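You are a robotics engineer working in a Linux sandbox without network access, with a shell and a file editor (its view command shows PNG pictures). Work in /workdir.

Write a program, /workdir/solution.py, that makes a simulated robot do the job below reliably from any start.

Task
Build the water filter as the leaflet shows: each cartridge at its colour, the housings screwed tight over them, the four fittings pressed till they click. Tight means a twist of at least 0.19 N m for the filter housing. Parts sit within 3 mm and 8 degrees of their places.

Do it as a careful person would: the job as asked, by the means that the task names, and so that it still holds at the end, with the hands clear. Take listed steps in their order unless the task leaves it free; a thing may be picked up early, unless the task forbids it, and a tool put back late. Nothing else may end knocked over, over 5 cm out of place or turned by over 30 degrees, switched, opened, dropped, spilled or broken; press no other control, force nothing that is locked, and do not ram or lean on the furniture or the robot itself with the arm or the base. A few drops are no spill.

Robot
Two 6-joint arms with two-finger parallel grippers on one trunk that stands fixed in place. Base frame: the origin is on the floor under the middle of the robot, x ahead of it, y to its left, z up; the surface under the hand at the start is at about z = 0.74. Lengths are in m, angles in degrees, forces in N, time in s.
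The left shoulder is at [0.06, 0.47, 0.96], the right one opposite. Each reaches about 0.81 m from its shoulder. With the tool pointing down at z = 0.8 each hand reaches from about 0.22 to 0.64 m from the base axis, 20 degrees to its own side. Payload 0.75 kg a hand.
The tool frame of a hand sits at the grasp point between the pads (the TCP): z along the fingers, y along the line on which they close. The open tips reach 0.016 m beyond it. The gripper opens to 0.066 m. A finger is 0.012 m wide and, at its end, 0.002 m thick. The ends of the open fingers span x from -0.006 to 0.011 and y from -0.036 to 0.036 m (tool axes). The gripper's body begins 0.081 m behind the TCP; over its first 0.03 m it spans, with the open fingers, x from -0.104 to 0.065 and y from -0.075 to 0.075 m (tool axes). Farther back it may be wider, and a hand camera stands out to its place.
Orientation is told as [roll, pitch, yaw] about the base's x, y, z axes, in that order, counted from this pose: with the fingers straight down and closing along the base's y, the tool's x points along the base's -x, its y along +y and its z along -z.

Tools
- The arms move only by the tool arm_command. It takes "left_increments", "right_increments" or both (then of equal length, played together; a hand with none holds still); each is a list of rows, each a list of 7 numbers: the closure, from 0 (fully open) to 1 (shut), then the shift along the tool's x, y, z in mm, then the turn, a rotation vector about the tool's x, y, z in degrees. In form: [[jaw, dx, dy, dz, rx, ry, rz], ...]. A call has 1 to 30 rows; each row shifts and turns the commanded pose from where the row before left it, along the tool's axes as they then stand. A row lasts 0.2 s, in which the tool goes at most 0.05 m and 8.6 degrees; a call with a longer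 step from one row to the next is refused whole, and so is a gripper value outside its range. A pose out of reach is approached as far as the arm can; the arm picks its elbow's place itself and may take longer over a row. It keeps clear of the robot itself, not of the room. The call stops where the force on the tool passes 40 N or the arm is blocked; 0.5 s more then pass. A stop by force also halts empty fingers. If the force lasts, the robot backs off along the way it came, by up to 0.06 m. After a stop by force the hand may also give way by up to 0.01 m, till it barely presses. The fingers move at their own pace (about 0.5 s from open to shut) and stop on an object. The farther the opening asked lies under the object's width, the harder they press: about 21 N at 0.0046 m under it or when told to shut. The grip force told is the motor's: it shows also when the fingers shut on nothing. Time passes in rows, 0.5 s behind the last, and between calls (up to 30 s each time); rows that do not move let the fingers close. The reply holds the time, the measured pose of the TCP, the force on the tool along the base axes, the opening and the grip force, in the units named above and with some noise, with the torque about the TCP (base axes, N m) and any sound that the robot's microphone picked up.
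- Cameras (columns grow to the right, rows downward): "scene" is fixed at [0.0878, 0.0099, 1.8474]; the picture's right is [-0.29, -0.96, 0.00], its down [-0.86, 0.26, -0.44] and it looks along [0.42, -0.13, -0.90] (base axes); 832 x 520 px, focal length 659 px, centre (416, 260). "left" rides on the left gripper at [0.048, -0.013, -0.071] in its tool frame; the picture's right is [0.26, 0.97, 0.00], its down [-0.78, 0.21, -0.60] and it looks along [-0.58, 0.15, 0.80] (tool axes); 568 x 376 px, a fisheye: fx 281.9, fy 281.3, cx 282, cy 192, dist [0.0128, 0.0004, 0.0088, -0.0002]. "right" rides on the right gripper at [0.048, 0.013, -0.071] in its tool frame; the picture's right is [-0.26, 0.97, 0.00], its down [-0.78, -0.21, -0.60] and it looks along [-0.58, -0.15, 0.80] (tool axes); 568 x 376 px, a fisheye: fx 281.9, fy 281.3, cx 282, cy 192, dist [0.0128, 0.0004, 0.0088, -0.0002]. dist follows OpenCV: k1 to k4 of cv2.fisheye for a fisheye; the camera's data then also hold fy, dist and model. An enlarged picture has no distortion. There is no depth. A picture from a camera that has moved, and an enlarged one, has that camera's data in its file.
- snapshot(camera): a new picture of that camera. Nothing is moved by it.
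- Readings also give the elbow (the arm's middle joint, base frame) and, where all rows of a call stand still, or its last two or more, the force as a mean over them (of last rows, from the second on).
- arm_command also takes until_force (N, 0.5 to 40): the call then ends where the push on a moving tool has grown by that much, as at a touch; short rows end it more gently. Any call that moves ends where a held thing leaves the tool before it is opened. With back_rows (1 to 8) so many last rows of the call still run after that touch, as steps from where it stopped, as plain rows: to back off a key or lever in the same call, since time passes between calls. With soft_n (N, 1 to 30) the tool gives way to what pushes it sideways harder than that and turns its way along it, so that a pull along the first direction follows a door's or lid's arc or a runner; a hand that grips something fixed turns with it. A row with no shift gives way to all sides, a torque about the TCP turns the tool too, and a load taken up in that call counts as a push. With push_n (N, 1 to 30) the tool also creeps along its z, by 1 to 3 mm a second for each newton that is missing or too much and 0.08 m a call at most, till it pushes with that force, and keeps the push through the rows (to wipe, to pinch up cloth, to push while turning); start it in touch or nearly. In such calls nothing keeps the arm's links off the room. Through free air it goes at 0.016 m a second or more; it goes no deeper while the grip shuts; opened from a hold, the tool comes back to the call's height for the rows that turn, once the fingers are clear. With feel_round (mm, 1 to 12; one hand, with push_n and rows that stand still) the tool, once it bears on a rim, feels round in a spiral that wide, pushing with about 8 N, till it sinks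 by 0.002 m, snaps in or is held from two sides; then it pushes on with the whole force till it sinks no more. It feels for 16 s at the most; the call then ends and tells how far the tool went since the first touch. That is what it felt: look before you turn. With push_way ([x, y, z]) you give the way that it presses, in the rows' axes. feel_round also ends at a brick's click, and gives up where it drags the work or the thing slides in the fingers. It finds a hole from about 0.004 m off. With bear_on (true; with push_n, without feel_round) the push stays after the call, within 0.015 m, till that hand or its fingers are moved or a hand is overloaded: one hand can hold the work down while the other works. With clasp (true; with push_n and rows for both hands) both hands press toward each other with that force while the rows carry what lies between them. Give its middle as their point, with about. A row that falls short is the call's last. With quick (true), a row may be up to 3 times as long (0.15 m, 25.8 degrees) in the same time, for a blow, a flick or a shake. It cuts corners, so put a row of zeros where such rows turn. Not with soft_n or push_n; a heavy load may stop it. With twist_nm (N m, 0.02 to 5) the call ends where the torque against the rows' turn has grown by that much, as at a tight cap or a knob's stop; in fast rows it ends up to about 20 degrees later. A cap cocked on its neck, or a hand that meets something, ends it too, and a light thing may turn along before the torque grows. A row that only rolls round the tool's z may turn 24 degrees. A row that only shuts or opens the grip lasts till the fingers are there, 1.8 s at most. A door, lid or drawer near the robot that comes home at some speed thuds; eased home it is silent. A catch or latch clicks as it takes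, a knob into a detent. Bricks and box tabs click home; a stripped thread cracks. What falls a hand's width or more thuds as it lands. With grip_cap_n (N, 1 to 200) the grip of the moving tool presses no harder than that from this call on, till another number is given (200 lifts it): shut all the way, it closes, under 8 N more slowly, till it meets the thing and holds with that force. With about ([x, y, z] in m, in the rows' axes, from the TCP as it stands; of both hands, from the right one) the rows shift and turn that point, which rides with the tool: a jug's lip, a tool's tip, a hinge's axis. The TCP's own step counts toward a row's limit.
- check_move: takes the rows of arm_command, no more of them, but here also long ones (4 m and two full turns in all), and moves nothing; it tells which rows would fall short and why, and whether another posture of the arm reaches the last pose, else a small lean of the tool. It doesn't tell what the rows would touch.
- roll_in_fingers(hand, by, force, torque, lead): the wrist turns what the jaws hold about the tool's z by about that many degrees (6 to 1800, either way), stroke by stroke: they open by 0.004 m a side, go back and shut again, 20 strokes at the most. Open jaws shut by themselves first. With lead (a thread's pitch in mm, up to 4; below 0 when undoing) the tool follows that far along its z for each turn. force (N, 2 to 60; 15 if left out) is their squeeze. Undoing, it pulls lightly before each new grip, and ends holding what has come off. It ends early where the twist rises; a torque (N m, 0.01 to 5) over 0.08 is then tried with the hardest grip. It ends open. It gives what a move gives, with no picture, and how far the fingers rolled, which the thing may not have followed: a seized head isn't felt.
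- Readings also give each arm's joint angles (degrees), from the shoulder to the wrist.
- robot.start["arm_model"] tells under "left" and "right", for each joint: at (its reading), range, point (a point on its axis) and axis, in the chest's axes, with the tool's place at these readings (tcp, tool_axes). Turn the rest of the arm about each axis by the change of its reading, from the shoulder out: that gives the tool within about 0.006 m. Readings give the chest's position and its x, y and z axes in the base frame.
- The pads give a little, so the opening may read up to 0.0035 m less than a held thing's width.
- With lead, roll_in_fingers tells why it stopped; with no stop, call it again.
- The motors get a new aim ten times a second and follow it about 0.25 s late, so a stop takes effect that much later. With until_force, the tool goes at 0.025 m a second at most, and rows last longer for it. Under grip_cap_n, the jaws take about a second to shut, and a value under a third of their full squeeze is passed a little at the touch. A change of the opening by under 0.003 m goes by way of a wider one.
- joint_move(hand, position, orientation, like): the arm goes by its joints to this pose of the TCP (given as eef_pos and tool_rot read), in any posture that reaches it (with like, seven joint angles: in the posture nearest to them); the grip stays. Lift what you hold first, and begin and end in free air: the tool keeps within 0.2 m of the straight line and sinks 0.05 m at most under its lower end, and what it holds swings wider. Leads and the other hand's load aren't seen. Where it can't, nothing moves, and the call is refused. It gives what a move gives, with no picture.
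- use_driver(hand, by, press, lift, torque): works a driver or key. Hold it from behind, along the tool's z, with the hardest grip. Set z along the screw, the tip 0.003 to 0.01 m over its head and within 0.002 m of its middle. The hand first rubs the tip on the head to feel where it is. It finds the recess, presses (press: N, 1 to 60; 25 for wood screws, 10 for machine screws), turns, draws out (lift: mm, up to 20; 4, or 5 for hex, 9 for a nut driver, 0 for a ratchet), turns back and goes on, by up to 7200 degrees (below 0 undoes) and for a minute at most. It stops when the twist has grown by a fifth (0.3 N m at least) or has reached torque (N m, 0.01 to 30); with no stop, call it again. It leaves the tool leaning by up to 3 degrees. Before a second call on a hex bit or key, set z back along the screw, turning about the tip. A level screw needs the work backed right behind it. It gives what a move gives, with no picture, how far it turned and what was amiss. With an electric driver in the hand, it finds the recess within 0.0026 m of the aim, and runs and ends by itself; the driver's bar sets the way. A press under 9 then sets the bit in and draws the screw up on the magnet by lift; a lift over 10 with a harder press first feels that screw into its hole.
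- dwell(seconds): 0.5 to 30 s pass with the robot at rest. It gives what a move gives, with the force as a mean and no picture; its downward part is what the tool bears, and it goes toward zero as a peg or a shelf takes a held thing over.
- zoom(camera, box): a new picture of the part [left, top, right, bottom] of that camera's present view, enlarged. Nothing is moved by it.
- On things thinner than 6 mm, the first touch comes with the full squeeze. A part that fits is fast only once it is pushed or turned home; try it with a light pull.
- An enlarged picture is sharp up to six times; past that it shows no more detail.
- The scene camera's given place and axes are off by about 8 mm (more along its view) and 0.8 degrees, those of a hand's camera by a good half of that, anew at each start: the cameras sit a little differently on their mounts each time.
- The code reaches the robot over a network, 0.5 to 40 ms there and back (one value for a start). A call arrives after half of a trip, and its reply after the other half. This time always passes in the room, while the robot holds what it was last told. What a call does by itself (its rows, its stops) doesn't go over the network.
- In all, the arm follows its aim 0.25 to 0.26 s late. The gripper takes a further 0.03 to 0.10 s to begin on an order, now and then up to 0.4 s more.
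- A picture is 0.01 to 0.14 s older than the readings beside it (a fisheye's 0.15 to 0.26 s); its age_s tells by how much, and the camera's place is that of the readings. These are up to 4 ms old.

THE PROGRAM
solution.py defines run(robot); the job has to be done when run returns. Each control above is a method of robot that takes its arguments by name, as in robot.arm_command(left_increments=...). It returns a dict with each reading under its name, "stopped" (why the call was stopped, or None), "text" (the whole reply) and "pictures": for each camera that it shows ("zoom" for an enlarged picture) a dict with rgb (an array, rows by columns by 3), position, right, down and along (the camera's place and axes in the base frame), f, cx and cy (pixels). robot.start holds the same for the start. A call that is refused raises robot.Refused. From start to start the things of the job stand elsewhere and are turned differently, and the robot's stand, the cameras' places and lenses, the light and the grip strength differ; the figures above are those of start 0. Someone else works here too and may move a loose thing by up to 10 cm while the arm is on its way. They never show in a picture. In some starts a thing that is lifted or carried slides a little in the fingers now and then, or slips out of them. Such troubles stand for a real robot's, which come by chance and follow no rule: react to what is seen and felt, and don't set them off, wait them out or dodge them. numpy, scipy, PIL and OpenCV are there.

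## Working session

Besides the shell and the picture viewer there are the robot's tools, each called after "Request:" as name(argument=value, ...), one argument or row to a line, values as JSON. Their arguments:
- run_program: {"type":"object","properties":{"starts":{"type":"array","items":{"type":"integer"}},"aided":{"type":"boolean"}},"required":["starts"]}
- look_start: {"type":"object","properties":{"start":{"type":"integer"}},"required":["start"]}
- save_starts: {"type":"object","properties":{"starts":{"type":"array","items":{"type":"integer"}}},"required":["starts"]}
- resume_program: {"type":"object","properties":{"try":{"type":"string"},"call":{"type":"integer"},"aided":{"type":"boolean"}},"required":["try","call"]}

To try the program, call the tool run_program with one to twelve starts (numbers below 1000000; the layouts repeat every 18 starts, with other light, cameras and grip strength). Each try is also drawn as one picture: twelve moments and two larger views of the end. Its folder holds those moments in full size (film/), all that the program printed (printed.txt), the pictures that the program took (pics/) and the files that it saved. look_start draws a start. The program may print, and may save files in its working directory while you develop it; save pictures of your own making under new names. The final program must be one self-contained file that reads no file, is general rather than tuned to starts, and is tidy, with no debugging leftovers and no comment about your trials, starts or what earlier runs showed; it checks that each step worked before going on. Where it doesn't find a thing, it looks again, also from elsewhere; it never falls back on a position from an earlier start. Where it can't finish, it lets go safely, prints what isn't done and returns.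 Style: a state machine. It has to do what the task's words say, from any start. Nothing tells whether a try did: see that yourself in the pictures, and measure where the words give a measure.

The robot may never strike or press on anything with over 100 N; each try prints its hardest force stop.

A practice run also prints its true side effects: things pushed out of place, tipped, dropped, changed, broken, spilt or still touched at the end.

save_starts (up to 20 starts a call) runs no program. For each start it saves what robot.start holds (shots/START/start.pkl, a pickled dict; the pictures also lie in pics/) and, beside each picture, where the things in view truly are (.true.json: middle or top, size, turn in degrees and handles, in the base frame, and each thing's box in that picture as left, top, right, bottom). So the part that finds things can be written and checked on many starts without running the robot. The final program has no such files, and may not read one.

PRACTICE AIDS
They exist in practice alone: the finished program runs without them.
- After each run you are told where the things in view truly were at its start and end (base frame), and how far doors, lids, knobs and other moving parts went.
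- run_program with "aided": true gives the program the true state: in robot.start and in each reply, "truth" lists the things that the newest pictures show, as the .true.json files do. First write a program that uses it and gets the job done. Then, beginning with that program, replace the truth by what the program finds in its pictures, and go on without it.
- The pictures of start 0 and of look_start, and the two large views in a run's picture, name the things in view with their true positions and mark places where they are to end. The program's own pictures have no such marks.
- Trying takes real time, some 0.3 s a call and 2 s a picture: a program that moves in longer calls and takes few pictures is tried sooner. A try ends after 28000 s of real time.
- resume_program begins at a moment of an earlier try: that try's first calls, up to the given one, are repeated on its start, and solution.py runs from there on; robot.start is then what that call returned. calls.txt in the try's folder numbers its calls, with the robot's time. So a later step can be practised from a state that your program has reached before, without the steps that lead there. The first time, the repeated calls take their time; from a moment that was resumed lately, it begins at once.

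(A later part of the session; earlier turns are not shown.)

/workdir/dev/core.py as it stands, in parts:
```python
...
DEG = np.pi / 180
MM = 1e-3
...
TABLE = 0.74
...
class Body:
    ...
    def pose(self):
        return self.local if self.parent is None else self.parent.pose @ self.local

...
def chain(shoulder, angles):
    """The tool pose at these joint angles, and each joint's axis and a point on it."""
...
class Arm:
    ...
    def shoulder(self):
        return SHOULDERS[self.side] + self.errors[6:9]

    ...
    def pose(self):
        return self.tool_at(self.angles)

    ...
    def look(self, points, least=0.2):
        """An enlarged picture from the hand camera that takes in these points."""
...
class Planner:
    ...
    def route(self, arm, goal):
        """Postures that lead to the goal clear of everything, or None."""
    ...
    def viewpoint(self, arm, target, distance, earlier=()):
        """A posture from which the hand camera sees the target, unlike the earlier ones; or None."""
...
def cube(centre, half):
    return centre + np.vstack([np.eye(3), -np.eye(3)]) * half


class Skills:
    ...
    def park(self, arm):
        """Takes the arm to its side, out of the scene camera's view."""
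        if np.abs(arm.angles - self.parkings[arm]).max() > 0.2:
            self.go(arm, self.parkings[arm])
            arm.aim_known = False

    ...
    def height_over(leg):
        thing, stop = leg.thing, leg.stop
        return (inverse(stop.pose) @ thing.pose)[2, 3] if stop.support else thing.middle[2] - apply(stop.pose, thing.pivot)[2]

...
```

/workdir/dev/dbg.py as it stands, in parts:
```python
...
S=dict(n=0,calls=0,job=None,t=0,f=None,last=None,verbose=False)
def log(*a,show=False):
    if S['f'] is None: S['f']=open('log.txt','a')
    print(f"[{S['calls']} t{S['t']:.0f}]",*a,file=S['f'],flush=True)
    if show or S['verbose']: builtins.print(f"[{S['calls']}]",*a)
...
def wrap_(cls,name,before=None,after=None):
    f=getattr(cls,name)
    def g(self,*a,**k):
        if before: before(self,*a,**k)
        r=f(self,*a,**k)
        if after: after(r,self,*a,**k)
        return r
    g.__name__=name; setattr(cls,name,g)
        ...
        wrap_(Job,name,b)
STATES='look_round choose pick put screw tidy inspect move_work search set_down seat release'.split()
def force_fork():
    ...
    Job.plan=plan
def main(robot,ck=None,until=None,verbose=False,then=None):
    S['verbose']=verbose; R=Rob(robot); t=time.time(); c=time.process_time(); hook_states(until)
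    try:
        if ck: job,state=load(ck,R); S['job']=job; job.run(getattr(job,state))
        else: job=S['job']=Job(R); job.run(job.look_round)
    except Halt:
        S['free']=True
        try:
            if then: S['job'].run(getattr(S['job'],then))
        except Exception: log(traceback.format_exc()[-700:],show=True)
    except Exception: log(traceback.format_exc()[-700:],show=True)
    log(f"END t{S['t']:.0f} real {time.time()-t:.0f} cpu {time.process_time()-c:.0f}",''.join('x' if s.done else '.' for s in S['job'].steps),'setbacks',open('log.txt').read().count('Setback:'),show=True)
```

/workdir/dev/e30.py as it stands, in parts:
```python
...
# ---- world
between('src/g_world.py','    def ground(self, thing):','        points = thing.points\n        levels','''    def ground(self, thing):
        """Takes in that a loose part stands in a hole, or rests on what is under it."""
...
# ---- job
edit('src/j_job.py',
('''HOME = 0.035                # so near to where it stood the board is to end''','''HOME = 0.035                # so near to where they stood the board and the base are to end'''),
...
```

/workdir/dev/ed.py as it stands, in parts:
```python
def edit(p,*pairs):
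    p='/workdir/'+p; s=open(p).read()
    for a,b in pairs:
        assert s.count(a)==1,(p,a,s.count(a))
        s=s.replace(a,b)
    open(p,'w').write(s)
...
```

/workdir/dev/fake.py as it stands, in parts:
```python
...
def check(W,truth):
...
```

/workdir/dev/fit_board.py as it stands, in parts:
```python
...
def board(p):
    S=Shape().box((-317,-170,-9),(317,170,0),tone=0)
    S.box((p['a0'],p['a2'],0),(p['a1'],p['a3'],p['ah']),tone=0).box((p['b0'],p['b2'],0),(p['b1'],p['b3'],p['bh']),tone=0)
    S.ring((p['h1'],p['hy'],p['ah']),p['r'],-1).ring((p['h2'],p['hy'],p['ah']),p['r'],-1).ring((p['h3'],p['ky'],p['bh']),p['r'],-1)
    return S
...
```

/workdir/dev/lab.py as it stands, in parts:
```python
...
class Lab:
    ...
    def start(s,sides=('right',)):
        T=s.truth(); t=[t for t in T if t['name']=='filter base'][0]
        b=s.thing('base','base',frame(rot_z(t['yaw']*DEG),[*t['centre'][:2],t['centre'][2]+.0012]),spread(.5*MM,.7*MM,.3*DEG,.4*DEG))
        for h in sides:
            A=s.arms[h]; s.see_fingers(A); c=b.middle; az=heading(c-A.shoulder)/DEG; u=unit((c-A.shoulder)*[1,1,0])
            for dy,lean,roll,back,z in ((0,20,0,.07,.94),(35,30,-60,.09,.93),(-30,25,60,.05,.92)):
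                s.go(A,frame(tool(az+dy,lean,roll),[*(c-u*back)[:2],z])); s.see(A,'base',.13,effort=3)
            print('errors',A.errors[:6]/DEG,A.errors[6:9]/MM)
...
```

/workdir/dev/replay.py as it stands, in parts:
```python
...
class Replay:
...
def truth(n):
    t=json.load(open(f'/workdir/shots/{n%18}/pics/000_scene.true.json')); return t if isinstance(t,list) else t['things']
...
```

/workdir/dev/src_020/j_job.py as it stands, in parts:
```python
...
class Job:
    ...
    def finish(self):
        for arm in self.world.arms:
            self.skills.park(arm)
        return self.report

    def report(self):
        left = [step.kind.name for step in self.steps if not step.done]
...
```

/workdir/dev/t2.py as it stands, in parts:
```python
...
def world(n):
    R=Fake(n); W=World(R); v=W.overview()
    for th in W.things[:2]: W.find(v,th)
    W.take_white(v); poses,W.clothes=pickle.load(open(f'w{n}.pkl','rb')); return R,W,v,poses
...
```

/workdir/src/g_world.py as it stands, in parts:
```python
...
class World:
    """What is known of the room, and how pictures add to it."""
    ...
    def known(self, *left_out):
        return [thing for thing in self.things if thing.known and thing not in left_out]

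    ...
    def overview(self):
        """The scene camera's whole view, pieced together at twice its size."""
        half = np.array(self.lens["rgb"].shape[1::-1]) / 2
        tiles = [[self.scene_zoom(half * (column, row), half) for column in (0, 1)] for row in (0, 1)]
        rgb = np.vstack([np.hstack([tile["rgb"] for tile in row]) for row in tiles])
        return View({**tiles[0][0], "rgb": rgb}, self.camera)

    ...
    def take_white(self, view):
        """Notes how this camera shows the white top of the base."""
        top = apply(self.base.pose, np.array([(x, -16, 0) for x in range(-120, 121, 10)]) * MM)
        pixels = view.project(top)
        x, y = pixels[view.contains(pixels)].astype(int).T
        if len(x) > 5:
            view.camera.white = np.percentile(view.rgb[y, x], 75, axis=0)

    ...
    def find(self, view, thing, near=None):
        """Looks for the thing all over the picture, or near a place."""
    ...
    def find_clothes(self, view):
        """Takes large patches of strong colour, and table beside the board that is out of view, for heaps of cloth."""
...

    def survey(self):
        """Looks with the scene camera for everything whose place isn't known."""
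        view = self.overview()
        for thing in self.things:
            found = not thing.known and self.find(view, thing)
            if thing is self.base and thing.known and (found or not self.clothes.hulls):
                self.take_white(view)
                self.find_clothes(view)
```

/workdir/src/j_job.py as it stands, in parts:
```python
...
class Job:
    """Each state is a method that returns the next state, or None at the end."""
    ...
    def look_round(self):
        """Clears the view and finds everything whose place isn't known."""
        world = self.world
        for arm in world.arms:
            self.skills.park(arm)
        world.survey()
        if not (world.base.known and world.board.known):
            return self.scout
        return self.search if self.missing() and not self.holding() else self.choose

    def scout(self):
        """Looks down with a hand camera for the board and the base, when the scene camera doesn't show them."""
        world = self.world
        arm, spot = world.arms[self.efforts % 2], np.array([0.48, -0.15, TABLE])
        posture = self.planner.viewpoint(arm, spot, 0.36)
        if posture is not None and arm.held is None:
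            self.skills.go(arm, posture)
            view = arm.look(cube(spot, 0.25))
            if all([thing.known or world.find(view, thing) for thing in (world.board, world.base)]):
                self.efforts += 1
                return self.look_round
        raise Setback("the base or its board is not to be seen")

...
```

```bash
cd /workdir/dev; python3 - <<'E'
from ed import *
edit('src/g_world.py',("""        view = self.overview()
        for thing in self.things:
            found = not thing.known and self.find(view, thing)
            if thing is self.base and thing.known and (found or not self.clothes.hulls):
                self.take_white(view)
                self.find_clothes(view)
""","""        view, anew = self.overview(), not (self.base.known and self.clothes.hulls)
        if not self.find_work(view):
            return False
        if anew:
            self.take_white(view)
            self.find_clothes(view)
        for thing in self.things:
            if not thing.known:
                self.find(view, thing)
        return True
"""),
("""    def survey(self):
        \"\"\"Looks with the scene camera for everything whose place isn't known.\"\"\"
""","""    def find_work(self, view):
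        \"\"\"Looks for the board and the base if need be; returns whether both are known.\"\"\"
        return all([thing.known or self.find(view, thing) for thing in (self.board, self.base)])

    def survey(self):
        \"\"\"Looks with the scene camera for everything whose place isn't known.  False: no board or no base.\"\"\"
"""))
edit('src/j_job.py',("""        world = self.world
        for arm in world.arms:
            self.skills.park(arm)
        world.survey()
        if not (world.base.known and world.board.known):
            return self.scout
""","""        for arm in self.world.arms:
            self.skills.park(arm)
        if not self.world.survey():
            return self.scout
"""),
("""            view = arm.look(cube(spot, 0.25))
            if all([thing.known or world.find(view, thing) for thing in (world.board, world.base)]):
""","""            if world.find_work(arm.look(cube(spot, 0.25))):
"""))
s=open('dbg.py').read()
s=s.replace("STATES='look_round ","STATES='scout look_round ")
s=s.replace("def main(robot","""def force_views(robot):
    p=robot.start['pictures']['scene']['position']; h=int(round(abs(p[0])*1e4))%3 if abs(p[1])<.5 else 2
    log('forced',['far parking','scout','nothing'][h],show=True)
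    if h==0: Planner.parking=lambda s,arm: np.array((95*np.sign(arm.shoulder[1]),22,85,0,70,0))*DEG
    if h==1:
        f=World.find_work
        def g(s,view):
            S['fw']=S.get('fw',0)+1
            return False if S['fw']==1 else f(s,view)
        World.find_work=g
def ce0(s,leg): S['ce']=not leg.arm.clicked
def ce1(r,s,leg): S['ce'] and log('  entered',round(s.height_over(leg)/MM,1),'tilt',round(np.degrees(np.arccos(min(leg.thing.pose[:3,2]@leg.stop.pose[:3,2],1))),1),leg.arm.clicked)
wrap_(Skills,'check_entered',ce0,ce1)
def main(robot""")
open('dbg.py','w').write(s)
E
cd /workdir; python3 build.py; cat > solution.py <<'E'
import sys; sys.path.insert(0,'/workdir/dev'); import dbg
def run(robot):
    dbg.force_views(robot); dbg.main(robot)
E
cd /tmp; cat > t70.py <<'E'
import sys; sys.path.insert(0,'/workdir/dev')
from replay import *
from fake import check
for run in ['028_start171','028_start162']:
    R=Replay(run); job=Job(R); W=job.world
    for a in W.arms: a.readings=job.skills.parkings[a]
    for a in W.arms:
        q=job.planner.viewpoint(a,np.array([0.48,-0.15,TABLE]),0.36)
        print(a.side,None if q is None else (q/DEG,chain(a.shoulder,q)[0][:3,3],job.planner.route(a,q) is not None))
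    print(W.survey(),check(W,truth(R.N)))
    far=np.array((95,22,85,0,70,0))*DEG
    for a in W.arms:
        g=far*(np.sign(a.shoulder[1]),1,1,1,1,1); q=job.planner.viewpoint(a,W.base.middle,.22); a.readings=q; r=job.planner.route(a,g); print(a.side,len(r)); a.readings=g; print(len(job.planner.route(a,q)))
E
timeout 400 python3 t70.py; cd /workdir; python3 -c "
import sys; sys.path.insert(0,'dev'); import dbg; print('dbg ok')"
```

```text
right (array([-39.72,   2.42, 115.38,   6.26,  79.21,  18.18]), array([ 0.29, -0.63,  0.93]), True)
left (array([ 19.4 ,   4.51,  89.93,   0.  ,  85.57, -40.6 ]), array([0.42, 0.6 , 1.03]), True)
True []
right 1
1
left 1
1
right (array([-36.37,  -0.72, 117.53,   7.23,  79.85,  21.31]), array([ 0.29, -0.61,  0.94]), True)
left (array([-51.48,  19.53,  53.67,   0.  , 106.79, -81.48]), array([0.34, 0.12, 1.11]), True)
True []
right 1
1
left 1
1
dbg ok
```

```bash
cd /workdir; ls; wc -l src/*.py; cat solution.py; cat build.py
```

```text
build.py
dev
mont.py
mz.py
pics
runs
shots
solution.py
src
start0
   137 src/a_geometry.py
   131 src/b_shape.py
   253 src/c_vision.py
   121 src/d_parts.py
    94 src/e_belief.py
   289 src/f_arm.py
   434 src/g_world.py
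   501 src/h_plan.py
   155 src/h_slide.py
   427 src/i_skills.py
   382 src/j_job.py
  2924 total
import sys; sys.path.insert(0,'/workdir/dev'); import dbg
def run(robot):
    dbg.force_views(robot); dbg.main(robot)
import glob,sys
src=''.join(open(f).read() for f in sorted(glob.glob('/workdir/src/*.py')))
open('/workdir/dev/core.py','w').write(src)
if len(sys.argv)>1 and sys.argv[1]=='final': open('/workdir/solution.py','w').write(src)
```

```bash
cd /workdir; cat src/j_job.py
```

```text
# ----------------------------------------------------------------------------- state machine

HOME = 0.035                # so near to where they stood the board and the base are to end


@dataclass(eq=False)
class Step:
    """One thing to be done; steps of one stage may be taken in any order."""
    stage: int
    kind: Kind
    seat: Seat
    thing: Thing = None     # the part, once it sits in this place
    turned: float = 0.0     # how far a housing has been screwed on
    firm: bool = False      # whether the twist ended the last stroke
    proofs: int = 0         # fresh grips in a row that could hardly turn it
    done: bool = False

    def undo(self):
        """Its part counts as a loose one again."""
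        self.thing.pass_to(None)
        self.thing, self.turned, self.firm, self.proofs, self.done = None, 0.0, False, 0, False


class Job:
    """Each state is a method that returns the next state, or None at the end."""

    PATIENCE = 14           # setbacks and legs that one step may take

    def __init__(self, robot):
        self.world = World(robot)
        self.planner = Planner(self.world)
        self.mover = Mover(self.world, self.planner)
        self.skills = Skills(self.world, self.planner)
        self.steps = [Step(0, kind, seat) for kind, seat in CARTRIDGE_SEATS.items()]
        self.steps += [Step(1, HOUSING, seat) for seat in HOUSING_SEATS]
        self.steps += [Step(2 + number, kind, seat) for number, (kind, seat) in enumerate(FITTING_SEATS.items())]
        self.step = self.leg = self.slide = self.stroke = None
        self.efforts, self.inspections, self.ready = 0, 0, False
        self.put_aside, self.slid, self.searched, self.hidden = [], [], [], []
        self.homes = {}         # where the board and the base stood at first

    def run(self, state):
        while state is not None:
            try:
                state = state()
            except (Setback, self.world.robot.Refused, np.linalg.LinAlgError) as trouble:
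                print(f"Setback: {trouble}.")
                self.efforts += 1
                state = self.choose if self.efforts < self.PATIENCE + 6 else self.report

    def holding(self):
        return self.leg is not None and self.leg.arm.held is not None

    def loose(self, kind=None):
        return [part for part in self.world.parts if part.parent is None and kind in (None, part.kind)]

    def missing(self):
        """The loose parts to look for; one that a search has failed to find can wait till its turn."""
        kinds = [step.kind for step in self.due()] if self.ready else []
        return [part for part in self.loose() if not part.known and (part.kind in kinds or part not in self.hidden)]

    def seat_of(self, part):
        return next(step.seat for step in self.steps if step.kind is part.kind)

    def strayed(self):
        return any(gap_between(home, thing.pose)[0] > HOME for thing, home in self.homes.items())

    def due(self):
        """The steps that may be taken now; of the housings, the farthest comes first."""
        left = [step for step in self.steps if not step.done]
        due = [step for step in left if step.thing is not None] or [step for step in left if step.stage == left[0].stage]
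        if due and due[0].kind is HOUSING:
            places = [apply(self.world.base.pose, step.seat.pose[:3, 3]) for step in due]
            return [due[np.argmax([norm(place - self.skills.nearest_arm(place).shoulder) for place in places])]]
        return due

    # -- finding things

    def look_round(self):
        """Clears the view and finds everything whose place isn't known."""
        for arm in self.world.arms:
            self.skills.park(arm)
        if not self.world.survey():
            return self.scout
        return self.search if self.missing() and not self.holding() else self.choose

    def scout(self):
        """Looks down with a hand camera for the board and the base, when the scene camera doesn't show them."""
        world = self.world
        arm, spot = world.arms[self.efforts % 2], np.array([0.48, -0.15, TABLE])
        posture = self.planner.viewpoint(arm, spot, 0.36)
        if posture is not None and arm.held is None:
            self.skills.go(arm, posture)
            if world.find_work(arm.look(cube(spot, 0.25))):
                self.efforts += 1
                return self.look_round
        raise Setback("the base or its board is not to be seen")

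    def search(self):
        """Looks with the hand cameras, in one more place, for parts that the scene camera doesn't show."""
        world, missing = self.world, self.missing()
        spots = [apply(world.board.pose, (x, y, 0)) for x in (-0.38, -0.19, 0, 0.19, 0.38) for y in (-0.14, 0.02, 0.18)]
        left = [number for number in range(len(spots)) if number not in self.searched]
        if not missing:
            self.searched = []
            return self.plan
        if not left:
            self.searched, self.hidden = [], missing
            self.efforts += 3
            raise Setback(f"the {missing[0].kind.name} is not to be found")
        self.searched.append(min(left, key=lambda number: norm(spots[number] - missing[0].middle)))
        spot = spots[self.searched[-1]]
        arm = self.skills.aim_camera(spot, 0.24)
        if arm is not None:
            view = arm.look(cube(spot, 0.15))
            for part in missing:
                world.find(view, part, spot)
        return self.search

    # -- deciding

    def choose(self):
        """Checks that things still are where they were."""
        world = self.world
        if self.holding():
            self.skills.check_hold(self.leg)
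            self.leg.failures += 1
            if self.leg.failures > 2 or self.efforts >= self.PATIENCE:
                return self.set_down
            return self.put if world.base.known else self.look_round
        if self.efforts >= self.PATIENCE or (world.base.known and not self.due()):
            return self.inspect
        if world.base.known:
            world.refresh()
        if world.base.known and self.efforts:
            self.check_seated()
        return self.plan if world.base.known and world.board.known and not self.missing() else self.look_round

    def plan(self):
        """Plans the next leg of the job."""
        due = self.due()
        if not due:
            return self.choose
        if not self.ready:
            return self.make_room
        if due[0].thing is not None:
            self.step = due[0]
            return self.screw
        choices = [(step, part) for step in due for part in self.loose(step.kind) if part.known]
        for step, part in self.intruders(due)[:1]:
            if part.kind is not step.kind:
                if self.aside(part, [], np.zeros(3)):
                    return self.pick
                raise Setback(f"the {part.kind.name} is in the way")
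            choices = [(step, part)]
        legs = [(leg, step) for step, part in choices for leg in [self.best_leg(part, step.seat)] if leg is not None]
        if legs:
            self.leg, self.step = min(legs, key=lambda entry: entry[0].cost)
            return self.pick
        step, part = choices[self.efforts % len(choices)]
        if self.efforts % 2 and self.neighbour_aside(part, part.middle, apply(self.world.base.pose, step.seat.pose[:3, 3])):
            return self.pick
        self.ready = self.efforts != 4
        self.planner.awkward.append(part)
        self.skills.study(part)
        raise Setback(f"no way to take the {part.kind.name}")

    def intruders(self, steps):
        """The loose parts that take up the places of these steps, each with its step."""
        return [(step, part) for step in steps for part in self.loose() if part.known
                and step.kind.shape.distance(apply(inverse(self.world.base.pose @ step.seat.pose), part.points)).min() < 2 * MM]

    def best_leg(self, part, seat):
        """A cartridge that lies may be stood up on either end."""
        leg = self.planner.next_leg(part, seat)
        if part.kind in CARTRIDGE_SEATS and part.pose[2, 2] < 0.7:
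            flip = frame(UPSIDE_DOWN, 2 * part.pivot)
            part.local = part.local @ flip
            other = self.planner.next_leg(part, seat)
            if other is not None and (leg is None or other.cost < leg.cost):
                return other
            part.local = part.local @ flip
        return leg

    def aside(self, part, keep_out, move):
        """Plans to put a part out of the way, three times at the most; returns whether there is such a leg."""
        if self.put_aside.count(part) > 2:
            return False
        self.put_aside.append(part)
        self.leg = self.planner.leg_aside(part, self.seat_of(part), keep_out, move)
        if self.leg is None and self.put_aside.count(part) < 3:
            self.planner.awkward.append(part)
            self.skills.study(part)
            return self.aside(part, keep_out, move)
        return self.leg is not None

    def neighbour_aside(self, spared, *places):
        """Plans to take the nearest other loose part away from these places."""
        keep_out = [Shape().lathe([(0, 100), (200, 100)], np.append(place[:2], TABLE) / MM) for place in places]
        near = [(part.distance(np.array(places)).min(), part) for part in self.loose() if part.known and part is not spared]
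        return any(self.aside(part, keep_out, np.zeros(3)) for gap, part in sorted(near, key=lambda entry: entry[0]) if gap < 0.11)

    def make_room(self):
        """Before the work, and when it is stuck: the base within easy reach, and the small parts clear of it."""
        world = self.world
        self.skills.call(self.skills.nearest_arm(world.base.middle))
        self.homes = self.homes or {thing: thing.pose for thing in (world.board, world.base)}
        fixed = [part for part in world.parts if self.put_aside.count(part) > 2]
        self.slide = self.mover.nearer(fixed) if self.slid.count(world.board) < 2 and self.efforts < 10 else None
        if self.slide is None and self.slid.count(world.base) < (3 if world.seated() else 1) and self.efforts < 12:
            self.slide = self.mover.handier(inverse(self.homes[world.board]) @ self.homes[world.base], fixed)
        if self.slide and self.slide.blockers:
            return self.pick if self.aside(self.slide.blockers[0], self.mover.spaces(self.slide), self.slide.move) else self.make_room
        if self.slide:
            return self.move_work
        for part in self.loose() if self.efforts < 10 else []:
            if part.known and part.kind in FITTING_SEATS and self.planner.is_crowded(part, np.zeros(3)) and self.aside(part, [], np.zeros(3)):
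                return self.pick
        self.ready, self.efforts = True, 5 * any(step.done for step in self.steps)
        return self.choose

    # -- acting

    def move_work(self):
        self.skills.slide(self.slide)
        self.slid.append(self.slide.thing)
        return self.look_round

    def pick(self):
        self.skills.pick(self.leg)
        return self.put

    def put(self):
        self.leg.arm.clicked = False
        self.skills.put(self.leg)
        return self.seat if self.leg.stop.support is self.world.base else self.release

    def set_down(self):
        """Puts down a part that can't go where it was meant to."""
        leg = self.leg
        stop = self.planner.other_stop(leg, self.seat_of(leg.thing), leg.failures < 6)
        if stop is not None and leg.failures < 12:
            leg.stop = stop
            self.skills.put(leg)
        return self.release

    def release(self):
        """Leaves a part at a stop on its way."""
        leg = self.leg
        self.efforts += 1
        self.skills.leave(leg)
        leg.thing.pass_to(None)
        leg.thing.loosen(spread(1 * MM, tilt=3 * DEG))
        self.skills.see_loose(leg.arm, leg.thing)
        return self.choose

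    def seat(self):
        """Leaves a part on the base, a fitting pressed home, and checks how it sits."""
        leg, step, part = self.leg, self.step, self.leg.thing
        if step.kind in FITTING_SEATS:
            self.skills.press(leg)
        self.skills.leave(leg)
        step.thing = part
        try:
            seen = self.skills.see_seated(leg.arm, part)
        except Setback:
            seen = None
        if not self.sits_well(step, seen) or (step.kind in FITTING_SEATS and not leg.arm.clicked):
            step.undo()
            raise Setback(f"the {part.kind.name} does not sit in its place")
        part.put(step.seat.pose, spread(0.5 * MM, tilt=0.5 * DEG), self.world.base)
        if step.kind is not HOUSING:
            step.done, self.efforts = True, 0
        return self.choose

    @staticmethod
    def sits_well(step, seen):
        miss = inverse(step.seat.pose) @ step.thing.local
        offset = np.abs(apply(miss, step.thing.pivot) - step.thing.pivot)
        turned = not step.kind.round and abs(heading(miss[:3, 0])) > 5.5 * DEG
        near = offset.max() < (10 if step.kind is HOUSING else 6.5) * MM
        return seen is not False and near and miss[2, 2] > np.cos(8 * DEG) and not turned

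    def check_seated(self):
        """Checks that the fittings and the bare cartridges still sit in their places; one that doesn't is done again."""
        world, skills = self.world, self.skills
        covered = [step.seat.place for step in self.steps if step.kind is HOUSING and step.thing is not None]
        steps = [step for step in self.steps if step.done and step.seat.place not in covered]
        view = world.close_up(np.vstack([world.base.points] + [step.thing.points for step in steps])) if steps else None
        for step in steps:
            if not step.kind.round:
                world.track(view, step.thing, [spread(0.5 * MM, tilt=1 * DEG, yaw=4 * DEG)], effort=2)
            if not self.sits_well(step, world.is_there(view, step.thing)):
                arm = skills.aim_camera(step.thing.middle, 0.13 + step.thing.radius)
                if arm is not None and not self.sits_well(step, skills.see_seated(arm, step.thing)):
                    step.undo()
                    raise Setback(f"the {step.kind.name} has left its place")

    def screw(self):
        """Brings a hand to a housing that stands on its thread."""
        place = self.step.seat.place
        inside = [step.thing for step in self.steps if step.seat.place == place]
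        self.stroke = self.planner.best_stroke(self.world.base.pose, place, self.planner.obstacles(*inside))
        if self.stroke is None or self.stroke.first - self.stroke.last < 60 * DEG:
            if self.neighbour_aside(None, self.step.thing.middle):
                return self.pick
        if self.stroke is None:
            raise Setback("no room to turn the housing")
        self.skills.span(self.stroke)
        return self.turn

    def turn(self):
        """One stroke.  The housing is tight once fresh grips can hardly turn it, or turn the base along."""
        step, base = self.step, self.world.base
        if not self.skills.clasp(self.stroke):
            if not step.turned:
                step.undo()
            raise Setback("the fingers missed the housing")
        before = base.pose
        angle, step.firm = self.skills.turn(self.stroke, step.turned, step.firm)
        along = max(heading((inverse(base.pose) @ before)[:3, 0]), 0)
        self.stroke.at += along
        step.turned += max(angle - along, 4 * DEG)
        dragged = along > 3.5 * DEG and step.turned > WHOLE_THREAD
        step.proofs = step.proofs + 1 if dragged or (step.firm and angle < 14 * DEG) else 0
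        tight = step.proofs > (step.turned < WHOLE_THREAD) + 2 * (step.turned < LOOSE_THREAD)
        if not tight and step.turned < 2 * LOOSE_THREAD:
            return self.turn
        self.skills.let_go(self.stroke.arm, OPEN)
        if not tight:
            step.undo()
            self.efforts += 3
            raise Setback("a housing does not get tight")
        step.thing.local = raised(step.seat.pose, -5.8 * MM)
        step.done, self.efforts = True, 0
        return self.choose

    # -- ending

    def inspect(self):
        """A last look at the work, with the hands out of the way."""
        world = self.world
        for arm in world.arms:
            self.skills.park(arm)
        if not self.due() and self.inspections < 3:
            self.inspections += 1
            self.skills.find_again(world.close_up(np.vstack([step.thing.points for step in self.steps])), world.base)
            self.check_seated()
        return self.tidy

    def tidy(self):
        """Slides the board back to where it stood, and takes the hands away."""
        world = self.world
        for arm in world.arms:
            self.skills.park(arm)
        if not self.homes or not world.base.known:
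            return self.report
        if not world.board.known or not world.track(world.close_up(world.board.points), world.board, NUDGED):
            world.find(world.overview(), world.board)
        move = (self.homes[world.board] - world.board.pose)[:3, 3] * (1, 1, 0)
        needed = world.board.known and self.strayed() and norm(move) > 0.012 and len(self.slid) < 6
        self.slide = self.mover.shift_board(move, world.parts) if needed else None
        if self.slide is None:
            return self.report
        self.skills.slide(self.slide)
        self.slid.append(world.board)
        return self.tidy

    def report(self):
        if self.holding():
            self.skills.let_go(self.leg.arm, self.leg.width)
        left = [step.kind.name for step in self.steps if not step.done]
        if any(gap_between(home, thing.pose)[0] > 0.045 for thing, home in self.homes.items()):
            left.append("putting the board and the base back")
        print(f"Not done: {', '.join(left)}." if left else "The filter is built.")


def run(robot):
    job = Job(robot)
    job.run(job.look_round)
```

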